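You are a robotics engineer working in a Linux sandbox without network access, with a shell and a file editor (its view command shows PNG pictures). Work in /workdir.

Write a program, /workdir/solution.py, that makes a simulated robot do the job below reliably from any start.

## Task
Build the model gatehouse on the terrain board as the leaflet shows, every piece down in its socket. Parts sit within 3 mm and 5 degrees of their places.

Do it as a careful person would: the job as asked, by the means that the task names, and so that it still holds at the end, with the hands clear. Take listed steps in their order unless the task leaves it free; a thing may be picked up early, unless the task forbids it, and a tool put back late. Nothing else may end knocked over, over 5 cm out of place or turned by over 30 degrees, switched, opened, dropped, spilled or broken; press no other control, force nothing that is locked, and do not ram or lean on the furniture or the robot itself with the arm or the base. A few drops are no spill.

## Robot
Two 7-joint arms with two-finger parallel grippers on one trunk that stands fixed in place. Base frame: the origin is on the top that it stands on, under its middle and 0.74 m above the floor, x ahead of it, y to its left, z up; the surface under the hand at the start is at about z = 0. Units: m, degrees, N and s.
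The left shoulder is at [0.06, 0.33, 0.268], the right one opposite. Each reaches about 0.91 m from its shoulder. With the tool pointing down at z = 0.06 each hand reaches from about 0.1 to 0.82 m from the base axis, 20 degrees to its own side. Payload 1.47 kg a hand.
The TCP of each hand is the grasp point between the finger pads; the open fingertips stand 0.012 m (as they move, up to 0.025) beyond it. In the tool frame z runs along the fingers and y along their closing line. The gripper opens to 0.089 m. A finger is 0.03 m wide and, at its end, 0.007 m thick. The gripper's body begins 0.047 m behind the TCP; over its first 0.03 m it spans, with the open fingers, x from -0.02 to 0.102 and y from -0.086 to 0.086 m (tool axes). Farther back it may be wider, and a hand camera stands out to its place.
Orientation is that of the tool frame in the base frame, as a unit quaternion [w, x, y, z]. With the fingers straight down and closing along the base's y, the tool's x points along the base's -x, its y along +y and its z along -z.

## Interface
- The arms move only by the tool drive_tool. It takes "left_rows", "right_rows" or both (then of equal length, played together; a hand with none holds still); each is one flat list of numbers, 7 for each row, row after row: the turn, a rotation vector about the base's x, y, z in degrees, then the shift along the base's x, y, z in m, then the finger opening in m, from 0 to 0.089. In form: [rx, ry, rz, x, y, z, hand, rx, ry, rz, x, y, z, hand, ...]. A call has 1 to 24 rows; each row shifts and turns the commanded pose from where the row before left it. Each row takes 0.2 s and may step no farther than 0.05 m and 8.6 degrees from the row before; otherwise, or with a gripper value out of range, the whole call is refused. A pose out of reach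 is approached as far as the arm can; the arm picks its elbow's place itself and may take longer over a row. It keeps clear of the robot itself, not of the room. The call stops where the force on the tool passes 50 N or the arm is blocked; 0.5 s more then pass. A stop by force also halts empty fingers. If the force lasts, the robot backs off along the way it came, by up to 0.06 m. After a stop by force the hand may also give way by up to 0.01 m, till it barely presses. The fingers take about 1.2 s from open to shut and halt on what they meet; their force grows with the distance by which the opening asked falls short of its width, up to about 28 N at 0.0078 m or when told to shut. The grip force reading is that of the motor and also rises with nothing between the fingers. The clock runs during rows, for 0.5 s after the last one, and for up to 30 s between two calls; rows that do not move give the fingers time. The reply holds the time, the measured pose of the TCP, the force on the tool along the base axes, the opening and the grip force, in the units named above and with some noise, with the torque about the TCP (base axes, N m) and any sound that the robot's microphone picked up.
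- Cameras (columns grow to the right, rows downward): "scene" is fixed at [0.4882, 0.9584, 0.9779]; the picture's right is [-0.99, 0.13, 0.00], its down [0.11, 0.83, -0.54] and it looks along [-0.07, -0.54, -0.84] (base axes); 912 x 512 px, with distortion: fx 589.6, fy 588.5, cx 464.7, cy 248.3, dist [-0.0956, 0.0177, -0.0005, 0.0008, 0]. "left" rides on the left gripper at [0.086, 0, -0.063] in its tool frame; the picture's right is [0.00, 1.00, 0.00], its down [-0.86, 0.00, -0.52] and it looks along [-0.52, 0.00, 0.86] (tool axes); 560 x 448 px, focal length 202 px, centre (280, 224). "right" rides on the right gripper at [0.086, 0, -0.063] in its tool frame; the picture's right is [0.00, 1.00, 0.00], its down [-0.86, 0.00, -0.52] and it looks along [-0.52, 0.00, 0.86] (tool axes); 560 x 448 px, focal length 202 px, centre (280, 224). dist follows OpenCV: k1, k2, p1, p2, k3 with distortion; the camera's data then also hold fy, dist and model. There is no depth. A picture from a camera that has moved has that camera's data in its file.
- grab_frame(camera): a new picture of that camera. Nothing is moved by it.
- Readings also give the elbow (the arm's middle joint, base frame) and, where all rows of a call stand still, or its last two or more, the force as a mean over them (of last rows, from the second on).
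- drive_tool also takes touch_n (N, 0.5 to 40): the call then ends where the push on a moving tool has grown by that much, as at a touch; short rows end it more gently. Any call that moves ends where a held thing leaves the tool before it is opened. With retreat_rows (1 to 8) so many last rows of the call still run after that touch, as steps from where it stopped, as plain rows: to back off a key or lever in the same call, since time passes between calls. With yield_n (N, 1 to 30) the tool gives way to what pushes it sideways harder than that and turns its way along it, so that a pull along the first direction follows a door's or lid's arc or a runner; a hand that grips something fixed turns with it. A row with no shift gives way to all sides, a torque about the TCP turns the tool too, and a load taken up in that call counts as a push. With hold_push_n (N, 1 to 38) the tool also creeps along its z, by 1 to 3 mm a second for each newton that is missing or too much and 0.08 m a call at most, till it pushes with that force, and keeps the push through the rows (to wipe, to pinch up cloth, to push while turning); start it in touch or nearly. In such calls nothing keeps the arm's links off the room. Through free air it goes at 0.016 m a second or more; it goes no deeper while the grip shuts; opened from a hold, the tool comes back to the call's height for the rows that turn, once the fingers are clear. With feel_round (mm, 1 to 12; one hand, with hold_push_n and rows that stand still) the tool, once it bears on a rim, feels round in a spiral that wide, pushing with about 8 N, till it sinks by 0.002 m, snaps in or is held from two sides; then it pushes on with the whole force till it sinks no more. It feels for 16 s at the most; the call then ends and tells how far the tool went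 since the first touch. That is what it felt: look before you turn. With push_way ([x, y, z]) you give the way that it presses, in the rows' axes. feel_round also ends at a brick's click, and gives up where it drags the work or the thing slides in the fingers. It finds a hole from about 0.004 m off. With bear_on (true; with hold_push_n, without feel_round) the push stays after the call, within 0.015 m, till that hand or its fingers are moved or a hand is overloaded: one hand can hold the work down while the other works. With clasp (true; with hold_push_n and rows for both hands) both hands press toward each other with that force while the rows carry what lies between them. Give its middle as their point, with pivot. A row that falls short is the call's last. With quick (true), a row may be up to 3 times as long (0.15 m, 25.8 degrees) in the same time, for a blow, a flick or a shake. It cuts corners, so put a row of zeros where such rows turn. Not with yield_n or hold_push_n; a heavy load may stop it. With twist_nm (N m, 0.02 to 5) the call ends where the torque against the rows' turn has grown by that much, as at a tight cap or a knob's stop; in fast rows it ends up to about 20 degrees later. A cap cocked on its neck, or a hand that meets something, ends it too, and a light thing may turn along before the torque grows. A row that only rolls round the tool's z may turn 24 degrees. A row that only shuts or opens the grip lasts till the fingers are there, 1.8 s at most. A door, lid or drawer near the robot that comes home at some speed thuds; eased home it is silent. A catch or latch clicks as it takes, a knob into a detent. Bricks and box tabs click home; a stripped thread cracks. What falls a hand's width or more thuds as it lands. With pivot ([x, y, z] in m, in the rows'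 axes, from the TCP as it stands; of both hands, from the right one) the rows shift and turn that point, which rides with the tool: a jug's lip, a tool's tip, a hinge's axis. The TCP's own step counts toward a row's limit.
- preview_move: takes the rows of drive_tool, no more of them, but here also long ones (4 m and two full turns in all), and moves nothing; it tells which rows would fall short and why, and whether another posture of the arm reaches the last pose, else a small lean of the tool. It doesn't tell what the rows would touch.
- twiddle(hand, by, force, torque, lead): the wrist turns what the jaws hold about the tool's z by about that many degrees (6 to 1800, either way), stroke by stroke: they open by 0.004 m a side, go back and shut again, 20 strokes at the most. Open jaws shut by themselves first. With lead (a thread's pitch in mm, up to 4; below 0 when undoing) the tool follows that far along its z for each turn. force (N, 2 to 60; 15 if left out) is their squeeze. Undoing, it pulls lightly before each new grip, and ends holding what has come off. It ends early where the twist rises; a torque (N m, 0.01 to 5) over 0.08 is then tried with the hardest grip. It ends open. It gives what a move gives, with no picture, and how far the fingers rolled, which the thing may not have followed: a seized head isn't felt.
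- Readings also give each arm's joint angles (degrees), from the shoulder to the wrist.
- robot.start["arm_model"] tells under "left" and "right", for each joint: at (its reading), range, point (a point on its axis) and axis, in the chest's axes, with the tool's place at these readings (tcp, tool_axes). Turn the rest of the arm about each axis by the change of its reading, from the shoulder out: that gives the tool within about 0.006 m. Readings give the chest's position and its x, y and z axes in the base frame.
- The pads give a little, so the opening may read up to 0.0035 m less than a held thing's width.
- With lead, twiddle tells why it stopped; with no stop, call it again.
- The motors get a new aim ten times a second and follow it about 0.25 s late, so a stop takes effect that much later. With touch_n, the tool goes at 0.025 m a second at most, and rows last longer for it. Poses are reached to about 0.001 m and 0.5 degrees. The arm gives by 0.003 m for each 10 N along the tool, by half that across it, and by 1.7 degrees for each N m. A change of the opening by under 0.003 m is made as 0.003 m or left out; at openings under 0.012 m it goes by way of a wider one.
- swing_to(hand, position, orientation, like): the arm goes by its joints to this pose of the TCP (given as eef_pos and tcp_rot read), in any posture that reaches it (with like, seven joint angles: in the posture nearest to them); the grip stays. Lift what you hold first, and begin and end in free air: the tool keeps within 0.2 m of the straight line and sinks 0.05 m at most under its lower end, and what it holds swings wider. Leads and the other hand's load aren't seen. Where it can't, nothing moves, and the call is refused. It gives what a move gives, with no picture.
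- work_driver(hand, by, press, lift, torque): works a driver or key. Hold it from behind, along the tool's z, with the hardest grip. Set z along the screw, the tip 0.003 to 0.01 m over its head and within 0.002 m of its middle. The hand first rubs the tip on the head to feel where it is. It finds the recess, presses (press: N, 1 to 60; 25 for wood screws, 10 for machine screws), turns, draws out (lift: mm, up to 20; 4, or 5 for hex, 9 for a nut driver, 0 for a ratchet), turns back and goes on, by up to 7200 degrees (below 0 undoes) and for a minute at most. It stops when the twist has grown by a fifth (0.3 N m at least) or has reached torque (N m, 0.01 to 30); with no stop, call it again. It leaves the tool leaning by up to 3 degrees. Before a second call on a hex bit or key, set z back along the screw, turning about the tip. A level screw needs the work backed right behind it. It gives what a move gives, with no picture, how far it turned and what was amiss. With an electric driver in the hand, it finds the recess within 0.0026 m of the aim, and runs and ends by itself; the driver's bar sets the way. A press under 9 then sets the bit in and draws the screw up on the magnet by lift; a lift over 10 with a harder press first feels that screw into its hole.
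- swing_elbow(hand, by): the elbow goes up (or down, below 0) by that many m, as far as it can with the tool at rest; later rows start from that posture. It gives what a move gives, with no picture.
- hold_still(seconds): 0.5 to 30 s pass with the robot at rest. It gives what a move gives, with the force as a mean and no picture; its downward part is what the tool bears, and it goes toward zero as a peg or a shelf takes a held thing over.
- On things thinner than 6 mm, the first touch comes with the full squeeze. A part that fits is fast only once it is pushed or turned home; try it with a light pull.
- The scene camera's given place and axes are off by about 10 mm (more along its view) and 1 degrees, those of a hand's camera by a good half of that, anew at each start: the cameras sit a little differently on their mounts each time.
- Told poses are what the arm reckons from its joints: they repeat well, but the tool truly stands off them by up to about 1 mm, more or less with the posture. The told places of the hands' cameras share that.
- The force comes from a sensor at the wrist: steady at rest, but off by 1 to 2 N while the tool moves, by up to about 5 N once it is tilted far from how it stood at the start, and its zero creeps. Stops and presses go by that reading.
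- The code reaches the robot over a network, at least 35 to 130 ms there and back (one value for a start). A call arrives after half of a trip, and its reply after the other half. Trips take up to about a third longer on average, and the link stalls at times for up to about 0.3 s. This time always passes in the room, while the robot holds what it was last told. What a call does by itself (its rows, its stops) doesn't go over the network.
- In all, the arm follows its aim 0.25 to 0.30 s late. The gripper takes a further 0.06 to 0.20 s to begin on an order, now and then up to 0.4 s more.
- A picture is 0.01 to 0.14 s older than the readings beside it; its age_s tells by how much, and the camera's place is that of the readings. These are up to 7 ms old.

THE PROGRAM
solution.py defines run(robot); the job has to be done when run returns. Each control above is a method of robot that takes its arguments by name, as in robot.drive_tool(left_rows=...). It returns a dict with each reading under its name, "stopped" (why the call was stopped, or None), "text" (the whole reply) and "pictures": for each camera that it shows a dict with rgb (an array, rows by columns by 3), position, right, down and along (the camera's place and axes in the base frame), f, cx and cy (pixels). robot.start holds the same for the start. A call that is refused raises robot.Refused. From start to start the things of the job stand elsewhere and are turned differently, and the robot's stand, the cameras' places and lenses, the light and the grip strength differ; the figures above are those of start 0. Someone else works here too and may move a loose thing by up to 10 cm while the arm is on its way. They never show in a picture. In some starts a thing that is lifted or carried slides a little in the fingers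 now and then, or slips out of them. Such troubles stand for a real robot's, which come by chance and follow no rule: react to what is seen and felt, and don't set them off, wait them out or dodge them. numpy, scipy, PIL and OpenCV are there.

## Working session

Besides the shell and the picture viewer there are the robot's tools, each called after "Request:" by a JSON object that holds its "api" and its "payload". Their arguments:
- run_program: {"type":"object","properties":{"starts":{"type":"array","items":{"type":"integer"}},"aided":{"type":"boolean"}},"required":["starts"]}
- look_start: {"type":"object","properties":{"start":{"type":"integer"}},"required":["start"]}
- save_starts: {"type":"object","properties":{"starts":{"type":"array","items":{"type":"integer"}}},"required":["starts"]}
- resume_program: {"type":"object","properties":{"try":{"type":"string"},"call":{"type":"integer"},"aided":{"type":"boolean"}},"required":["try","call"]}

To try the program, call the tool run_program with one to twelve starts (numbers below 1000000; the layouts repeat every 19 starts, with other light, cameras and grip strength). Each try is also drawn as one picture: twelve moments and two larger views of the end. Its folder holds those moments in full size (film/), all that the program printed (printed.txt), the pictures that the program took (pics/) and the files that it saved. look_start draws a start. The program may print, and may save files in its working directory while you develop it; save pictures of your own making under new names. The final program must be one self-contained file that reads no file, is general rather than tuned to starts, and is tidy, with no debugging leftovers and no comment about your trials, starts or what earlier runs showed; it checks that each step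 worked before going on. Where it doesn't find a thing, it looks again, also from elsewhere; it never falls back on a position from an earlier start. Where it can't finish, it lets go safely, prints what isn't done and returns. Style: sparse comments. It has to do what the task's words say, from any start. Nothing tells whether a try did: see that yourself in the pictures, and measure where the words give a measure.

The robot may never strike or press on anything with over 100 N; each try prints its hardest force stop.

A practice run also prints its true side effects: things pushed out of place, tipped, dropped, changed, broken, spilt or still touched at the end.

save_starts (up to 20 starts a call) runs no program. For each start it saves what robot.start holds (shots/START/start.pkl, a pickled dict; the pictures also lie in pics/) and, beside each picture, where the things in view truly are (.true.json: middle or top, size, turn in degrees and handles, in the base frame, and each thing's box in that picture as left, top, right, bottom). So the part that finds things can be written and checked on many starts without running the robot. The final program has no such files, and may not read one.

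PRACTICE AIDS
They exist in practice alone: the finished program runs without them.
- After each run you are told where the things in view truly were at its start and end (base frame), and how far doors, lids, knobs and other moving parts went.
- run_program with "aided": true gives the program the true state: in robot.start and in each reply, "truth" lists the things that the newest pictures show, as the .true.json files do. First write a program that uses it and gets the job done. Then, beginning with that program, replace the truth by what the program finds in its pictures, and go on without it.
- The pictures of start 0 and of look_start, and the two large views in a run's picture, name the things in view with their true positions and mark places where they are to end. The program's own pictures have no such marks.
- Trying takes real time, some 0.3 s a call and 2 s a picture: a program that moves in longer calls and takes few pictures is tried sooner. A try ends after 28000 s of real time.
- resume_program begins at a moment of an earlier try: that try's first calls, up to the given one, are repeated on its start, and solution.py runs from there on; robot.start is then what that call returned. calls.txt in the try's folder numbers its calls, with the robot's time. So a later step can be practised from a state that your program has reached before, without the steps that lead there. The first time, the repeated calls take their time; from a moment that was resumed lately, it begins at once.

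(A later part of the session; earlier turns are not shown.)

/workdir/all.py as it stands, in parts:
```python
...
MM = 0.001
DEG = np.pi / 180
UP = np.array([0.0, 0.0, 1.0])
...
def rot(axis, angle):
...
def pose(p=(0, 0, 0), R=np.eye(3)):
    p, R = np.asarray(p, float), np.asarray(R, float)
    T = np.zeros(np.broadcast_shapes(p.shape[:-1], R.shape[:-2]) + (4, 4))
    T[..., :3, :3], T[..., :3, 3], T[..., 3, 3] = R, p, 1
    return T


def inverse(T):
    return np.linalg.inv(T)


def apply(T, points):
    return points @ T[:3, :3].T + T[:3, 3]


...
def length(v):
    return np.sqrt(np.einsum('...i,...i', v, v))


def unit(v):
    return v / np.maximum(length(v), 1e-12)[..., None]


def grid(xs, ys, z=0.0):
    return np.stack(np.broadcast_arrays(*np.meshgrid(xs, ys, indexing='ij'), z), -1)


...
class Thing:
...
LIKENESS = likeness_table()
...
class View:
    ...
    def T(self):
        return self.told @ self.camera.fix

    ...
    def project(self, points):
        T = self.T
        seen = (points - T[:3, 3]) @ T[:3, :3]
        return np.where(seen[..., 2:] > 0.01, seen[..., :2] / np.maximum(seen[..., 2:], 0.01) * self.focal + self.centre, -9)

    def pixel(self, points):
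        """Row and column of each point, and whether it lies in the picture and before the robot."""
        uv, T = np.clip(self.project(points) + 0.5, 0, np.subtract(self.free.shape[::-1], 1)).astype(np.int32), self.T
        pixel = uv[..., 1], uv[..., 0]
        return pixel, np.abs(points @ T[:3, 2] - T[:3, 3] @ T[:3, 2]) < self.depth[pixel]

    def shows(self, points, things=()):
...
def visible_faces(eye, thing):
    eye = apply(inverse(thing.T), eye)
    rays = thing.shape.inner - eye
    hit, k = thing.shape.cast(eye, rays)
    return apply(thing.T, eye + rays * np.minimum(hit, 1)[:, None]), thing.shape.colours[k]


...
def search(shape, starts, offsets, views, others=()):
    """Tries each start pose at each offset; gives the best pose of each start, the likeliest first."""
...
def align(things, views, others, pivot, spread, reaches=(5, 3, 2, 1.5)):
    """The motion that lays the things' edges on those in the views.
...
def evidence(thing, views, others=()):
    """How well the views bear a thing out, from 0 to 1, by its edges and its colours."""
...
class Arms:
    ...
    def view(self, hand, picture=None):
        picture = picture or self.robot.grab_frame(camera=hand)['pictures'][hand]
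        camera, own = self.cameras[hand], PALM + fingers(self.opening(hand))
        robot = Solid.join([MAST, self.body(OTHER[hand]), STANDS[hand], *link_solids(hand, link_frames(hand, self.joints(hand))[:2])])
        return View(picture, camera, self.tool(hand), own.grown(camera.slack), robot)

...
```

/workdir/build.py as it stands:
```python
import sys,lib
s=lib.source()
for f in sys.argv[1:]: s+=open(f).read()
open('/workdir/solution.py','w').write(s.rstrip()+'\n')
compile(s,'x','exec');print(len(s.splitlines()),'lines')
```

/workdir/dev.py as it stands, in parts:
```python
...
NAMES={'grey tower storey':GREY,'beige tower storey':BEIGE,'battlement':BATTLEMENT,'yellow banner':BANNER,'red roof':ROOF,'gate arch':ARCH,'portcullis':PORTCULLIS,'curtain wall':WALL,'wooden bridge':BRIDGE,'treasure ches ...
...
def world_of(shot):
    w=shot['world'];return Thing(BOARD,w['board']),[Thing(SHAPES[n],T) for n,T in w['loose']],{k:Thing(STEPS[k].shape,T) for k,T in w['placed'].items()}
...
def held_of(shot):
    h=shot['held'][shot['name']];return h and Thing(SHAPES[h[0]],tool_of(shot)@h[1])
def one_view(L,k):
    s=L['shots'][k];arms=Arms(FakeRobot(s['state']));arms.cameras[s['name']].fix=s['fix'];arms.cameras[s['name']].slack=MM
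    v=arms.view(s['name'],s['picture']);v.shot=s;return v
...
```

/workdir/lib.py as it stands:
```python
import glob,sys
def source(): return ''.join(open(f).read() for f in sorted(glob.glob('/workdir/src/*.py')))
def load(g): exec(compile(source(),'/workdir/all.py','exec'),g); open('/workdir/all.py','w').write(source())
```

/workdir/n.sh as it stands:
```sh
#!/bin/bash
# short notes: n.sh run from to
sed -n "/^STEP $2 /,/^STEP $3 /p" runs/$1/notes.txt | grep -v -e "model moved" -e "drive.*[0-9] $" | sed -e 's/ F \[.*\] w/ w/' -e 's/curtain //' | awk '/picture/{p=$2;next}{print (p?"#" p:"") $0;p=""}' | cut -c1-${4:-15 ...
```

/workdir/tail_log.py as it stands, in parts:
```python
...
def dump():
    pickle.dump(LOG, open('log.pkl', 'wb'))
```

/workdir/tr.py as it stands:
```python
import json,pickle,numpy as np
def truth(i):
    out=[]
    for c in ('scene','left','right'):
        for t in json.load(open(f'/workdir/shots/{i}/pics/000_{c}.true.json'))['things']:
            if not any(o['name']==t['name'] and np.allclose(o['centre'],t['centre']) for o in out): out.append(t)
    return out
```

```bash
cd /workdir && cat src/g_plan.py; cat dev.py; cat t50.py; cat tail_dbg.py; ls; ls runs | tail -20
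```

```text
# ---------------------------------------------------------------- choosing how to take a piece

PAD = grid(np.arange(-16.5, 17, 3) * MM, np.arange(-46.5, 2, 3) * MM)[..., :2]
LEEWAY, RELEASE, TOUCHING = 0.018, 0.008, 0.0015


Grasps = namedtuple('Grasps', 'tools widths depths costs kinds')
Reach = namedtuple('Reach', 'cost empty laden')
Move = namedtuple('Move', 'cost hand source take target leave')


@lru_cache(None)
def grasps(shape):
    """All ways to pinch a shape, once for each of its turns. A depth tells how far the hand has to back out."""
    lo, hi = (shape.solid.frames[0, :, :3, 3] + sign * shape.solid.halves for sign in (-1, 1))
    cells = grid(*[np.arange(-150, 151) * MM] * 2)[:, :, None, :2] + 0.1 * MM
    firm = (np.abs(PAD[..., 0]) < 0.014) & (PAD[..., 1] < -MM) & (PAD[..., 1] > -0.03)
    found = []
    for axis in range(4 // len(shape.turns)):
        plane = [1 - axis, 2]
        widths = (((cells > lo[:, plane]) & (cells < hi[:, plane])).all(-1) * 2 * hi[:, axis]).max(-1)
        step = min(0.004, shape.size[1 - axis] / 3)
        span = round((shape.size[1 - axis] / 2 + 0.012) / step)
        tips = grid(np.arange(-span, span + 1) * step, np.arange(-0.0185, shape.size[2] + 0.02, 0.004))[..., :2].reshape(-1, 2)
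        for pitch in np.arange(0, 360, 15) * DEG:
            R = rot(2, (1 - axis) * np.pi / 2) @ rot(1, pitch) @ TOOL_DOWN
            points = tips[:, None, None] + PAD @ R[plane][:, [0, 2]].T
            met = widths[tuple(np.moveaxis(np.round(points / MM).astype(int) + 150, -1, 0))]
            width = met.max((1, 2))
            touch = firm & (met > width[:, None, None] - 0.5 * MM)
            k = np.flatnonzero((width > 0) & (touch.sum((1, 2)) >= 3))
            width, touch, points, count = width[k], touch[k], points[k], touch[k].sum((1, 2))
            centre = (points * touch[..., None]).sum((1, 2)) / count[:, None]
            spread = (length(points - centre[:, None, None]) * touch).sum((1, 2)) / count
            lever = length((centre - shape.balance[plane]) * [1, 0.3])
            tip = tips[k] @ np.eye(3)[plane]
            tools = pose(tip - np.outer(tip_reach(width), R[:, 2]), R)
            depth = tip @ R[:, 2] - (shape.corners @ R[:, 2]).min()
            overlap = (touch * -PAD[..., 1]).max((1, 2))
            cost = ((0.004 + 0.3 * lever) / spread + 6 / count + 0.003 / overlap + 3 * depth
                    + 8 * np.maximum(width - 0.06, 0) + 2 * (width < 0.008))
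            good = (gripper(width + RELEASE).at(tools).gap(shape.solid, 0.004) > 0.003) & (cost < (5 if step == 0.004 else 10))
            found.append([a[good] for a in (tools, width, depth + 0.008, cost, np.full(len(k), len(found)))])
    tools, widths, depths, costs, kinds = (np.concatenate(a) for a in zip(*found))
    return Grasps(np.vstack(shape.turns[:, None] @ tools), *(np.tile(a, len(shape.turns)) for a in (widths, depths, costs)),
                  np.hstack([kinds + turn * len(found) for turn in range(len(shape.turns))]))


def rise(solid, world):
    """How far a solid has to go up to be well clear."""
    heights = np.arange(0.01, 0.25, 0.01)
    return heights[np.argmax(np.r_[solid.at(pose(np.outer(heights, UP))).gap(world)[:-1], 1] > MARGIN + 0.002)]


class Station:
    """A place at which a piece is taken or left, and the grasps that have room there."""

    def __init__(self, table, piece, but, play, ways=None):
        self.table, self.piece, self.grasps = table, piece, ways or grasps(piece.shape)
        self.room, self.aloft = table.room(but, -TOUCHING), table.room(but)
        self.tools = piece.T @ self.grasps.tools
        self.openings = np.minimum(self.grasps.widths + play, WIDE_OPEN)
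        self.slant = 2.5 * (1 + self.tools[:, 2, 2])
        k = np.flatnonzero(self.slant < 2.6)
        k = k[fingers(self.grasps.widths[k]).at(self.tools[k]).gap(self.room, 0.003) > 0.002]
        gap = gripper(self.openings[k]).at(self.tools[k]).gap(self.room + COLUMNS, 0.008)
        self.costs = np.full(len(self.tools), np.inf)
        self.costs[k] = np.where(gap > 0.002, self.slant[k] + 1.5 * (1 - gap / 0.008) ** 2, np.inf)
        k = np.flatnonzero(np.isfinite(self.costs))
        eyes = (self.tools[k] @ np.r_[CAMERA, 1])[:, :3]
        for point in apply(piece.T, piece.shape.inner[:8]) + 0.012 * UP:
            self.costs[k] += 0.25 * table.hides(point, eyes, but)
        for tool in table.bad_tools:
            self.costs += 2 * ((length((self.tools - tool)[:, :3, 3]) < 0.03) & (length(turn_between(self.tools, tool)) < 20 * DEG))
        self.reach = lru_cache(None)(self.reach)

    def reach(self, hand, k):
        """The best way for an arm to get there with this grasp: its postures aloft, empty and laden."""
        tool, q = self.tools[k], postures(hand, self.tools[k])
        if not len(q):
            return None
        empty, laden = gripper(self.openings[k]), gripper(self.grasps.widths[k]).at(tool) + self.piece.bounds
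        away, lift = backed(tool, self.grasps.depths[k]), rise(laden, self.aloft)
        ways = ([tool, backed(tool, self.grasps.depths[k] / 2), away,
                 raised(away, rise(empty.at(away), self.aloft + self.piece.bounds))],
                [raised(tool, share * lift) for share in (0.33, 0.67, 1)])
        if empty.at(np.vstack(ways)).gap(self.room).min() < 0.002:
            return None
        q, other = q[np.argsort(strain(q))[:24:2]], self.table.other_arm(hand)
        cost, ends = np.zeros(len(q)), [q] * 2
        for n, way in enumerate(ways):
            for T in way:
                ends[n], arrived = follow(hand, ends[n], T)
                frames = link_frames(hand, ends[n])
                solid = empty.at(frames[-1])
                gap = np.minimum(arm_gap(hand, frames, solid, self.room + other), solid.gap(other))
                tight = 2 * (1 - gap / 0.03) ** 2 + 2000 * np.maximum(0.009 - gap, 0)
                cost = np.maximum(cost, np.where(arrived & (gap > 0.003), strain(ends[n]) + tight, np.inf))
                if cost.min() == np.inf:
                    return None
        return Reach(cost.min(), *(end[cost.argmin()] for end in ends))

    def in_reach(self):
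        return any(self.reach(hand, k) for k in np.argsort(self.costs)[:np.isfinite(self.costs).sum()] for hand in HANDS)


def best_move(source, target, variants=1):
    """The best way to carry a piece from one station to another, if there is any."""
    ways, options, best = source.grasps, [], None
    count = len(ways.tools)
    for shift in range(0, count, count // len(source.piece.shape.turns)):
        cost = ways.costs + source.costs + np.roll(target.costs, -shift)
        order = np.argsort(cost)[:np.isfinite(cost).sum()]
        for kind in np.unique(ways.kinds[order]):
            options += [(cost[k], k, (k + shift) % count) for k in order[ways.kinds[order] == kind][:variants]]
    for (cost, take, leave), hand in itertools.product(sorted(options), HANDS):
        if best and cost + 0.3 > best.cost:
            break
        if len(postures(hand, source.tools[take])) and (end := target.reach(hand, leave)) and (start := source.reach(hand, take)):
            cost += 0.5 * (start.cost + end.cost) + 0.3 * length((start.laden - end.laden) * LEVERS)
            cost += 0.3 * (hand != source.table.active)
            if not best or cost < best.cost:
                best = Move(cost, hand, source, take, target, leave)
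    return best


def free_stations(table, piece):
    """Places on the table at which a piece can be left for a while, the roomiest and handiest first."""
    shape, cells = piece.shape, table.open_top(0.06) & (length(TABLE - table.board.middle) < 0.47)
    room = np.zeros(cells.shape)
    room[cells] = Solid(pose(TABLE[cells] + 0.02 * UP)[:, None], 0.0).gap(table.room([piece], -1), 0.11)
    awkward = np.abs(np.array([length(TABLE - SHOULDER[hand]) for hand in HANDS]) - 0.53)
    worth = 1 + room - 0.2 * awkward.min(0) - 0.1 * awkward.max(0) - 0.05 * length(TABLE - piece.middle)
    spots = peaks(worth * (room > shape.radius + 0.01), 15, 0, 6)
    for rest, spot in itertools.product(shape.rests, spots):
        for T in spun(rest, TABLE[spot], 2 * np.pi / (len(shape.turns) if abs(rest[2, 2]) > 0.99 else 1), 45 * DEG):
            yield Station(table, Thing(shape, T), [piece], RELEASE)


def ledges(table, piece):
    """Places at which a flat piece juts out over the board's edge, so that a slanted hand can take it."""
    shape = piece.shape
    for rest in shape.rests:
        if 2 * apply(rest, shape.middle)[2] < 0.015:
            jutting = pose((0.02 - shape.size[2] / 2, 0, BOARD_TOP * MM), rot(2, -np.arctan2(rest[1, 2], rest[0, 2]))) @ rest
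            for x, y, angle in ((-125, -65, 180), (125, -65, 0), (-75, -105, 270), (75, -105, 270)):
                thing = Thing(shape, table.board.T @ pose((x * MM, y * MM, 0), rot(2, angle * DEG)) @ jutting)
                if clearance(thing, table.things([piece, table.board])) > 0.005:
                    yield Station(table, thing, [piece], RELEASE)


def detour(source, goal):
    """A move to a place on the table from which the piece gets to its goal, or at least to some new place."""
    table, piece, whole, half = source.table, source.piece, [], []
    if goal and not goal.in_reach():
        raise Trouble(f'no hand gets to the socket of the {goal.piece.shape.name}')
    if not source.in_reach():
        return None
    for station in itertools.chain(ledges(table, piece) if goal else (), free_stations(table, piece)):
        if move := best_move(source, station):
            if onward := best_move(station, goal, 4) if goal else move:
                whole.append(move._replace(cost=move.cost + onward.cost))
            half.append(move._replace(cost=move.cost + 100 + 5 * table.arms.random.random()))
            if len(whole) > 3:
                break
    return min(whole + half, key=lambda move: move.cost, default=None)


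def presses(piece):
    """Ways to set the shut fingers on a piece's top, in the form of grasps."""
    spots = visible_faces(piece.middle + UP, piece)[0][:16]
    yaws, tilts = (a.ravel() for a in np.meshgrid(np.arange(0, 360, 30) * DEG, np.arange(-30, 31, 15) * DEG))
    tips = pose(R=rot(2, yaws) @ rot(1, tilts) @ TOOL_DOWN) @ pose(np.outer(np.sign(tilts), [0.015, 0, 0]) - tip_reach(0) * UP)
    costs = np.repeat(40 * length(spots - piece.middle - 0.03 * UP), len(tips))
    return Grasps(inverse(piece.T) @ np.vstack(pose(spots)[:, None] @ tips), 0 * costs, 0 * costs + 0.025, costs, None)


def drag(table, piece):
    """A move that slides a piece, which cannot be taken where it lies, some way into the open."""
    ways, shape, others = presses(piece), piece.shape, table.things([piece])
    source, targets = Station(table, piece, [piece], 0, ways), []
    for way in rot(2, np.arange(0, 360, 22.5) * DEG)[:, :, 0]:
        path = [Thing(shape, pose(step * way + 2 * MM * UP) @ piece.T) for step in np.arange(0, 0.051, 0.01)]
        gaps = [clearance(thing, others) for thing in path]
        if min(gaps) > min(gaps[0], MM) - MM and table.inset(path[-1].middle) > min(table.inset(piece.middle), 0.06):
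            end = Thing(shape, raised(path[-1].T, -2 * MM))
            handy = np.exp(-Station(table, end, [piece], RELEASE).costs).sum() + 1
            targets.append((np.log(handy) + table.arms.random.random(), end))
    for _, end in sorted(targets, key=lambda target: -target[0]):
        target = Station(table, end, [piece], 0, ways)
        costs = ways.costs + source.costs + target.costs
        for k, hand in itertools.product(np.argsort(costs)[:min(np.isfinite(costs).sum(), 60)], HANDS):
            if source.reach(hand, k) and target.reach(hand, k):
                return Move(costs[k], hand, source, k, target, k)
import lib;lib.load(globals())
import pickle,time,json
from tr import truth
NAMES={'grey tower storey':GREY,'beige tower storey':BEIGE,'battlement':BATTLEMENT,'yellow banner':BANNER,'red roof':ROOF,'gate arch':ARCH,'portcullis':PORTCULLIS,'curtain wall':WALL,'wooden bridge':BRIDGE,'treasure chest':CHEST,'slotted block':BLOCK,'terrain board':BOARD,'gatehouse leaflet':LEAFLET}
def thing_of(t):
    s=NAMES.get(t['name'])
    if s is None: return None
    T=pose(t['centre'][:2]+[t['foot_top_z'][0]],rot(2,t['yaw']*DEG))
    return Thing(s,T@LEAFLET_LEAN if s is LEAFLET else T)
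def robot_solid(d,cam,pad=0.0):
    out=[MAST]
    for h in HANDS:
        F=link_frames(h,np.radians(d[h+'_joint angles'])*JOINT_SIGN[h]);w=np.array(d[h+'_grip_width'])
        g=(PALM+fingers(w) if h==cam else gripper(w)).at(F[-1]);g.pads=g.pads+pad
        out+=[STANDS[h],g]+link_solids(h,F)
    return Solid.join(out)
def start_views(i):
    d=pickle.load(open(f'shots/{i}/start.pkl','rb'))
    return [View(d['pictures'][c],Camera(),robot_solid(d,c,.005)) for c in ('scene','left','right')]
def draw(view,things,K=1,others=(),crop=None,size=300):
    im=np.clip(view.rgb,0,255)[...,::-1].copy();im[~view.free]=im[~view.free]*.5+[60,0,60];im=(255*(im/255.)**.8).astype(np.uint8)
    o=np.zeros(2);sz=(int(im.shape[1]*K),int(im.shape[0]*K))
    if crop is not None:
        uv=view.project(apply(crop.T,crop.shape.corners));m=(uv.min(0)+uv.max(0))/2;r=(uv.max(0)-uv.min(0)).max()/2*1.25+6;K=size/2/r;o=size/2-K*m;sz=(size,size)
    im=cv2.warpAffine(im,np.array([[K,0,o[0]],[0,K,o[1]]],float),sz,flags=cv2.INTER_CUBIC)
    for t in things:
        p,_=visible_edges(view,t,[x for x in (*things,*others) if x is not t])
        for u in view.project(p)*K+o: cv2.circle(im,tuple(u.round().astype(int).tolist()),1 if K>2.5 else 0,(0,255,0) if t.shape is not BOARD else (0,0,255),-1)
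    return im
def sheet(ims,cols,name='v/a.png'):
    h=max(i.shape[0] for i in ims);w=max(i.shape[1] for i in ims)
    ims=[np.pad(i,((0,h-i.shape[0]),(0,w-i.shape[1]),(0,0))) for i in ims]
    while len(ims)%cols: ims.append(ims[0]*0)
    cv2.imwrite(name,np.vstack([np.hstack(ims[k:k+cols]) for k in range(0,len(ims),cols)]))
_pload=pickle.load
def _load(f):
    L=_pload(f)
    if isinstance(L,dict) and 'shots' in L:
        for s in L['shots']:
            if s['picture']['rgb'].ndim<3: s['picture']['rgb']=cv2.imdecode(s['picture']['rgb'],1)
    return L
pickle.load=_load
class FakeRobot:
    class Refused(Exception): pass
    def __init__(s,start): s.start=start
def load_log(d,fix=True):
    L=pickle.load(open(d+'/log.pkl','rb'));arms=Arms(FakeRobot(L['shots'][0]['state']))
    if fix and 'fix' in L:
        for k,f in [(k,L['fix'][k]) for k in HANDS]: arms.cameras[k].fix=f;arms.cameras[k].slack=MM
    V=[]
    for s in L['shots']:
        arms.state=s['state'];v=arms.view(s['name'],s['picture']);v.name=s['name'];v.shot=s;V.append(v)
    return L,arms,V
def log_truth(L,shots=None):
    out=[]
    for s in shots or L['shots']:
        for t in s['truth'] or []:
            if not any(o['name']==t['name'] and np.allclose(o['centre'],t['centre'],atol=.002) for o in out): out.append(t)
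    return out
def table_from(d):
    L,arms,V=load_log(d);arms.robot.start=dict(L['shots'][0]['state'],pictures={s['name']:s['picture'] for s in L['shots'][:2]})
    t=Table(arms);t.views=V;t.board=Thing(BOARD,L['board']);t.leaflet=Thing(LEAFLET,L['leaflet']);t.rests=L['rests'];t.unseen_height=LOOSE_HEIGHT;t.find_walls(.005)
    return L,arms,t
def truth_table(i):
    d=pickle.load(open(f'shots/{i}/start.pkl','rb'));arms=Arms(FakeRobot(d));t=Table(arms)
    import glob;logs=sorted(glob.glob(f'runs/00[78]_start{i}/log.pkl'))
    T=[x for x in map(thing_of,log_truth(pickle.load(open(logs[-1],'rb'))) if logs else truth(i)) if x]
    t.board=[x for x in T if x.shape is BOARD][0];lf=[x for x in T if x.shape is LEAFLET]
    t.leaflet=lf[0] if lf else Thing(LEAFLET,t.board.T@pose((0,.36,0))@LEAFLET_LEAN)
    t.loose=[x for x in T if x.shape not in (BOARD,LEAFLET)]
    global find_top
    old=find_top;find_top=lambda *a:(t.board.T@pose((0,.06,0)),np.array([.75,.45]));t.find_walls(.005);find_top=old
    t.unseen_height=LOOSE_HEIGHT;t.choose_rests()
    for h in HANDS: d[h+'_joint angles']=np.degrees(t.rests[h])*JOINT_SIGN[h]
    return t
SHAPES={s.name:s for s in NAMES.values()}
def world_of(shot):
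    w=shot['world'];return Thing(BOARD,w['board']),[Thing(SHAPES[n],T) for n,T in w['loose']],{k:Thing(STEPS[k].shape,T) for k,T in w['placed'].items()}
def tool_of(shot):
    a=Arms(FakeRobot(shot['state']));return a.tool(shot['name'])
def held_of(shot):
    h=shot['held'][shot['name']];return h and Thing(SHAPES[h[0]],tool_of(shot)@h[1])
def one_view(L,k):
    s=L['shots'][k];arms=Arms(FakeRobot(s['state']));arms.cameras[s['name']].fix=s['fix'];arms.cameras[s['name']].slack=MM
    v=arms.view(s['name'],s['picture']);v.shot=s;return v
def builder_at(L,k):
    s=L['shots'][k];arms=Arms(FakeRobot(dict(L['shots'][0]['state'],pictures={x['name']:x['picture'] for x in L['shots'][:2]})))
    b=Builder(arms.robot);t=b.table;a=b.arms;a.state=s['state']
    for h in HANDS: a.cameras[h].fix=L['fix'][h];a.cameras[h].slack=MM
    t.board,t.loose,t.placed=world_of(s);t.leaflet=Thing(LEAFLET,L['leaflet']);t.rests=L['rests'];t.unseen_height=LOOSE_HEIGHT;t.active=s['name']
    global find_top
    old=find_top;find_top=lambda *a:(L['top'],L['half']);t.find_walls(.005);find_top=old
    for h in HANDS: a.held[h]=s['held'][h] and Thing(SHAPES[s['held'][h][0]],s['held'][h][1].copy())
    return b
from dev import *
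L=pickle.load(open('runs/034_start44/log.pkl','rb'));ims=[]
for k in (58,59,60,61,62,63):
    v=one_view(L,k);s=L['shots'][k];B,loose,placed=world_of(s)
    p=Thing(PORTCULLIS,s['held_fit']) if 'held_fit' in s else placed.get(4) or [x for x in loose if x.shape is PORTCULLIS][0]
    ims.append(draw(v,[p],others=[B,*[x for n,x in placed.items() if n!=4]],crop=p,size=440))
    print(k,p.middle.round(3),np.round(np.degrees(np.arccos(p.T[2,2])),1),v.tool[:3,3].round(3),v.tool[:3,:3].round(2).tolist(),s['state']['left_contact_force'],s['state']['left_moment'])
sheet(ims,3)

# ---- development harness
import pickle, time, traceback
LOG = {'shots': [], 'notes': []}
LINES = []
def note(*a):
    LINES.append(' '.join(str(x) for x in a))
def mm(v): return np.round(np.asarray(v) * 1000, 1).tolist()
def dg(v): return np.round(np.degrees(v), 1).tolist()
_view, _call, _drive = Arms.view, Arms.call, Arms.drive
BUILDER = [None]
def snapshot():
    b = BUILDER[0]
    if not b: return None
    t = b.table
    return dict(board=t.board and t.board.T, leaflet=t.leaflet and t.leaflet.T, loose=[(x.shape.name, x.T) for x in t.loose], placed={k: x.T for k, x in t.placed.items()})
def _logged_view(self, name, picture=None):
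    truth = self.state.get('truth')
    if picture is None:
        reply = self.robot.grab_frame(camera=name); picture = reply['pictures'][name]; truth = reply.get('truth')
    view = _view(self, name, picture)
    view.number = len(LOG['shots'])
    note('  picture', view.number, name)
    LOG['shots'].append(dict(name=name, picture=dict(picture, rgb=cv2.imencode('.png', picture['rgb'], [cv2.IMWRITE_PNG_COMPRESSION, 1])[1]), truth=truth, fix=self.cameras[name].fix.copy(), world=snapshot(),
                             held={h: t and (t.shape.name, t.T) for h, t in self.held.items()},
                             state={k: v for k, v in self.state.items() if k not in ('pictures', 'arm_model', 'truth')}))
    return view
Arms.view = _logged_view
CALLS = [0]
def _logged_call(self, control, **a):
    CALLS[0] += 1
    try:
        return _call(self, control, **a)
    except Trouble as e:
        note('  !call', control, e, *([a['hand'], 'from', np.degrees(self.joints(a['hand'])).round().tolist(), 'to', (np.array(a['like']) * JOINT_SIGN[a['hand']]).round().tolist(), 'other', np.degrees(self.joints(OTHER[a['hand']])).round().tolist()] if control == 'swing_to' else [])); raise
    finally:
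        if control == 'swing_to' and self.state['stopped']: note('  swing stopped', self.state['stopped'])
Arms.call = _logged_call
def _logged_drive(self, hand, *a, **k):
    before = self.tool(hand); goal = a[-1]
    stopped = _drive(self, hand, *a, **k)
    T = self.tool(hand)
    note('  drive', mm(goal[:3, 3] - before[:3, 3]), 'miss', mm(T[:3, 3] - goal[:3, 3]), dg(turn_between(goal, T)), 'F', self.force(hand).round(1).tolist(), 'w', mm(self.opening(hand)), 'TOUCH' if 'as much as was asked' in stopped else stopped[:70])
    return stopped
Arms.drive = _logged_drive
def spy(cls, name, tell):
    old = getattr(cls, name)
    def new(self, *a, **k):
        try:
            out = old(self, *a, **k)
        except Exception as e:
            note('!', name, type(e).__name__, e); raise
        try:
            text = tell(self, out, *a)
        except Exception as e:
            text = f'{name} spy {e!r}'
        if text: note(text)
        return out
    setattr(cls, name, new)
def _plan(b, out, n, pieces):
    m = out[0]
    if not m: return f'STEP {n} no move'
    g = m.source.grasps.tools[m.take]
    return f'STEP {n} {STEPS[n].shape.name} t={b.arms.state["time_s"]:.0f} {m.hand} cost {m.cost:.1f} at {m.source.piece.middle.round(2).tolist()} grasp {mm(g[:3,3])} z {g[:3,2].round(2).tolist()} final {out[1]}'
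spy(Builder, 'plan', _plan)
_see_held = Builder.see_held
def _logged_held(b, view):
    hand = b.move.hand
    before = b.arms.held[hand].T.copy(); fit = _see_held(b, view); LOG['shots'][view.number]['held_fit'] = fit.T; D = inverse(view.tool) @ fit.T @ inverse(before)
    tr = [t for t in LOG['shots'][view.number]['truth'] or [] if length(np.array(t['centre']) - fit.middle) < .03]
    note('  held', 'kept' if np.allclose(before, b.arms.held[hand].T) else 'SLID', mm(D[:3, 3]), dg(turn_between(np.eye(4), D)), 'ev', np.round(evidence(fit, [view]), 2).tolist(),
         *(['true-fit', mm((np.array(tr[0]['centre']) - fit.middle) @ view.tool[:3, :3]), 'zspan', mm(np.ptp(tr[0]['foot_top_z']) - fit.shape.size[2])] if tr else []))
    return fit
Builder.see_held = _logged_held
_sees = Table.sees
def _logged_sees(t, thing, view, *a):
    before = thing.T.copy(); ok = _sees(t, thing, view, *a)
    worth = merit(thing, [view], t.things([thing]))
    if not ok or worth < .5 or not a or a[0] > .3: note('  sees', thing.shape.name, ok, mm(thing.T[:3, 3] - before[:3, 3]), dg(turn_between(before, thing.T)[2]), round(worth, 2))
    return ok
Table.sees = _logged_sees
_see_model = Table.see_model
def _logged_model(t, view, point, others=()):
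    before = t.board.T.copy(); rest = _see_model(t, view, point, others); D = t.board.T @ inverse(before)
    note('  model moved', mm(apply(D, point) - point), dg(turn_between(np.eye(4), D)[2]), 'rest', mm(apply(rest, point) - point), dg(turn_between(np.eye(4), rest)), 'ev', round(evidence(Thing(BOARD, rest @ t.board.T), [view], t.things([t.board]) + list(others))[0], 2))
    return rest
Table.see_model = _logged_model
spy(Builder, 'seated', lambda b, out, n, p, views: f'  seated {n} {out} views {len(views)} merit {merit(p, views, b.table.things([p])):.2f}')
spy(Arms, 'feel_round', lambda a, out, hand: f'  FEEL {a.force(hand).round(1).tolist()} {a.state["stopped"]}')
spy(Builder, 'take_rim_height', lambda b, out, lower: f'  RIM lower {mm(lower)}')
for name in ('take', 'place', 'set_down', 'put_aside', 'inspect', 'slide'):
    spy(Builder, name, lambda b, out, *a, name=name: f'  done {name}' if name not in ('take', 'place') else None)
spy(Table, 'take_stock', lambda t, out: f'stock {len(t.loose)} unknown {[(s.frames[0,0,:2,3].round(2).tolist(), (s.halves[0,:2]*2).round(2).tolist()) for s in t.unknown]}')
spy(Table, 'seek', lambda t, out, lost, h, radii: f'  FOUND {out.shape.name} {out.middle.round(3).tolist()} up {out.T[2,:3].round(2).tolist()}' if out else f'  NOTFOUND {lost.shape.name} {radii[-1]}')
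spy(Builder, 'in_slot', lambda b, out, n: f'  INSLOT {bool(out)}')
spy(Table, 'study', lambda t, out, guess, views: f'  study {guess.shape.name} {guess.middle.round(3).tolist()} -> {out[0]:.2f} {out[1] and out[1].middle.round(3).tolist()} cpu {time.process_time():.0f}')
spy(Table, 'look', lambda t, out, *a: None if out else f'  no look at {a[0].round(2).tolist()}')
def finish(b, t0):
    t = b.table
    LOG.update(board=t.board and t.board.T, leaflet=t.leaflet and t.leaflet.T, fix={k: c.fix for k, c in b.arms.cameras.items()}, top=t.top, half=t.half_sides, rests=t.rests, world=snapshot())
    print('rim hits', sum('RIM' in l for l in LINES), 'feels', sum('FEEL' in l for l in LINES), 'slides', sum('SLID' in l for l in LINES), 'placed', len(t.placed), 'views', len(LOG['shots']), 'calls', CALLS[0], 'time', b.arms.state['time_s'], 'real', round(time.time() - t0), 'cpu', round(time.process_time()), 'MB', __import__('resource').getrusage(0).ru_maxrss // 1000)
    pickle.dump(LOG, open('log.pkl', 'wb')); open('notes.txt', 'w').write('\n'.join(LINES) + '\n')
_init = Builder.__init__
def _kept_init(b, robot):
    _init(b, robot); BUILDER[0] = b
Builder.__init__ = _kept_init
_run = run
def run(robot):
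    t0 = time.time()
    try:
        _run(robot)
    except Exception:
        print(traceback.format_exc()[-600:])
    finish(BUILDER[0], t0)
__pycache__
all.py
ba.py
base.py
base18.txt
build.py
cal8.pkl
callof.py
caps.txt
cu.py
cu2.py
cu3.py
dev.py
dims.py
dims2.py
e1.py
e2.py
edit.py
ex.py
exp_b5.py
exp_cfg.py
exp_cfg_drop.py
exp_go.py
exp_head.py
exp_ins.py
fix8.pkl
hull.py
kin.py
l5.pkl
leaf.py
leaf2.py
lib.py
mem.py
n.sh
o1.txt
o2.txt
old
ortho0.py
ov.py
pics
refit.py
runs
seat_stats.pkl
shots
slips.py
solution.py
src
src_bak_0011
src_bak_0040
src_bak_0200
src_bak_1135
src_bak_2200
src_bak_2234
start0
t1.py
t10.py
t11.py
t12.py
t13.py
t14.py
t15.py
t16.py
t17.py
t18.py
t19.py
t2.py
t20.py
t21.py
t22.py
t23.py
t24.py
t25.py
t26.py
t27.py
t28.py
t29.py
t3.py
t30.py
t31.py
t32.py
t33.py
t34.py
t35.py
t36.py
t37.py
t38.py
t39.py
t4.py
t40.py
t41.py
t42.py
t43.py
t44.py
t45.py
t46.py
t47.py
t48.py
t49.py
t5.py
t50.py
t6.py
t7.py
t8.py
t9.py
tail_arm.py
tail_dbg.py
tail_drop.py
tail_grip.py
tail_log.py
tail_self.py
tail_survey.py
tr.py
v
vis0.py
votes.pkl
030_start19
030_start22
030_start25
030_start27
030_start35
030_start37
031_start35
032_start4
033_start38
033_start45
033_start48
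033_start49
033_start54
033_start56
034_start39
034_start40
034_start41
034_start42
034_start43
034_start44
```

```bash
cd /workdir && export OMP_NUM_THREADS=1 && python3 build.py && python3 t50.py && ./n.sh 034_start44 95 150 | cut -c1-200; ls runs | wc -l; grep -l "portcullis" runs/*/notes.txt | wc -l
```

```text
2004 lines
58 [0.207 0.301 0.044] 0.0 [0.226 0.312 0.123] [[-0.82, -0.53, -0.22], [-0.51, 0.85, -0.14], [0.26, -0.0, -0.97]] [-0.1, -0.1, -0.2] [0.03, -0.01, 0.0]
59 [0.288 0.05  0.152] 24.7 [0.29  0.05  0.201] [[0.97, -0.01, 0.26], [-0.01, -1.0, -0.0], [0.26, 0.0, -0.97]] [0.2, -0.1, -0.6] [0.02, 0.02, 0.01]
60 [0.303 0.05  0.099] 2.0 [0.287 0.05  0.175] [[0.77, -0.0, 0.64], [-0.0, -1.0, 0.0], [0.64, -0.0, -0.77]] [0.4, -0.1, -0.9] [0.02, -0.04, 0.01]
61 [0.303 0.05  0.128] 1.9 [0.286 0.05  0.204] [[0.77, -0.0, 0.64], [-0.0, -1.0, 0.0], [0.64, -0.0, -0.77]] [0.2, 0.1, -1.1] [0.01, -0.06, -0.01]
62 [0.304 0.049 0.06 ] 0.3 [0.285 0.05  0.135] [[0.75, -0.0, 0.66], [-0.0, -1.0, -0.0], [0.66, 0.0, -0.75]] [0.5, 0.1, -0.8] [-0.01, -0.03, -0.01]
63 [0.304 0.049 0.062] 0.1 [0.272 0.05  0.16 ] [[0.75, -0.0, 0.66], [-0.0, -1.0, -0.0], [0.66, 0.0, -0.75]] [0.6, -0.1, -1.1] [0.03, -0.05, 0.0]
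81
50
```

View /workdir/v/a.png

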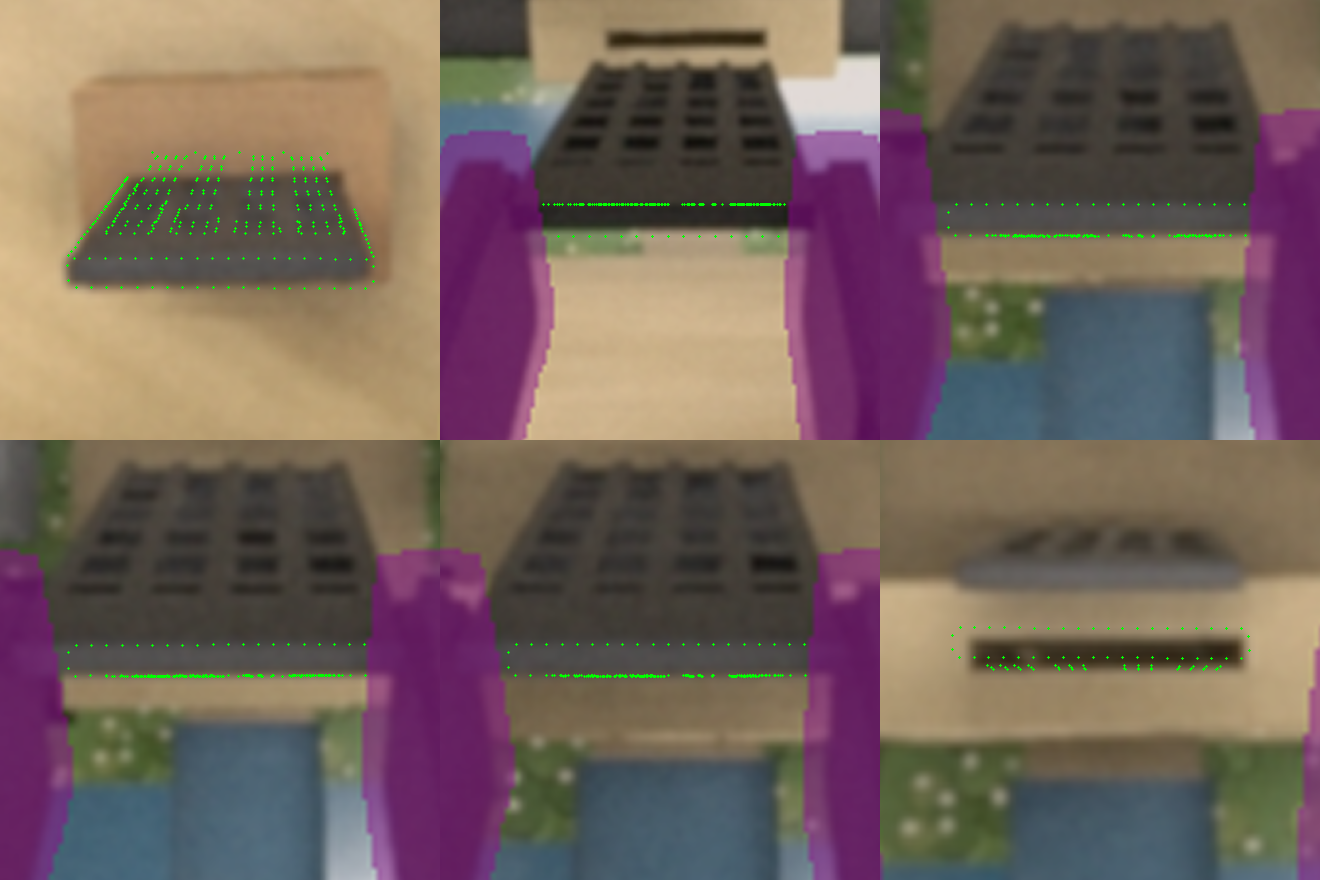

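```bash
cd /workdir && export OMP_NUM_THREADS=1 && cat > t51.py <<'E'
from dev import *
import glob,sys
def covered(fits, view, others):
    shares=np.ones(len(fits))
    hulls=[ConvexHull(view.project(apply(f.T,f.shape.corners))).equations for f in fits]
    for f in fits:
        points,colours=visible_faces(view.T[:3,3],f)
        like=LIKENESS[colours,view.codes[view.pixel(points)[0]]]*view.shows(points,others)
        out=[((view.project(points)@h[:,:2].T+h[:,2]).max(1)>2)@like/len(like) for h in hulls]
        shares=np.minimum(shares,1-np.array(out))
    return shares
def fits_of(held,view,others):
    tool=view.tool
    sideways = unit(np.cross(tool[:3, 1], UP))
    pads = pose(apply(tool, 0.01 * UP), np.column_stack([sideways, tool[:3, 1], np.cross(sideways, tool[:3, 1])]))
    kept = held.T
    pitched = pads @ pose(R=rot(1, np.arange(-24, 25, 3) * DEG)) @ inverse(pads) @ kept
    fits = [Thing(held.shape, kept)]
    for starts, aside in (([kept], 0), (pitched, 0), (pitched, np.arange(-12, 13, 1.5))):
        slides = grid(aside * MM, np.arange(-30, 10) * MM).reshape(-1, 3) @ pads[:3, [0, 2, 1]].T
        fits.append(Thing(held.shape, search(held.shape, starts, slides, [view], others)[0][1]))
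    for fit, (pitch, aside) in zip(fits, ((0.6, 0.2), (0.6, 0.1), (2, 0.1), (2, 1))):
        fit.T = align([fit], [view], others, pads, (0.3, pitch, 0.5, aside, 1, 1.5), (3, 2, 1.5)) @ fit.T
    return fits
if __name__=='__main__':
  rows=[]
  for d in sorted(glob.glob('runs/02[3-9]*')+glob.glob('runs/03*')):
    try: L=pickle.load(open(d+'/log.pkl','rb'))
    except Exception: continue
    for k,s in enumerate(L['shots']):
        if 'held_fit' not in s: continue
        h=held_of(s)
        if not h: continue
        v=one_view(L,k);B,loose,placed=world_of(s);others=[B,*loose,*placed.values()]
        fits=fits_of(h,v,others)
        tr=[t for t in s['truth'] or [] if NAMES.get(t['name']) is h.shape and length(np.array(t['centre'])-h.middle)<.06]
        tr=min(tr,key=lambda t:length(np.array(t['centre'])-h.middle),default=None)
        rows.append(dict(run=d[5:],k=k,name=h.shape.name,ev=np.array([evidence(f,[v],others) for f in fits]),cov=covered(fits,v,others),
            off=[f.off(h.T) for f in fits],err=tr and [length(f.middle-tr['centre']) for f in fits],zspan=tr and np.ptp(tr['foot_top_z'])-h.shape.size[2]))
    print(d,len(rows),flush=True)
  pickle.dump(rows,open('held_stats.pkl','wb'))
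E
timeout 570 python3 t51.py | tail -5
```

```text
runs/034_start40 1125
runs/034_start41 1167
runs/034_start42 1211
runs/034_start43 1255
runs/034_start44 1300
```

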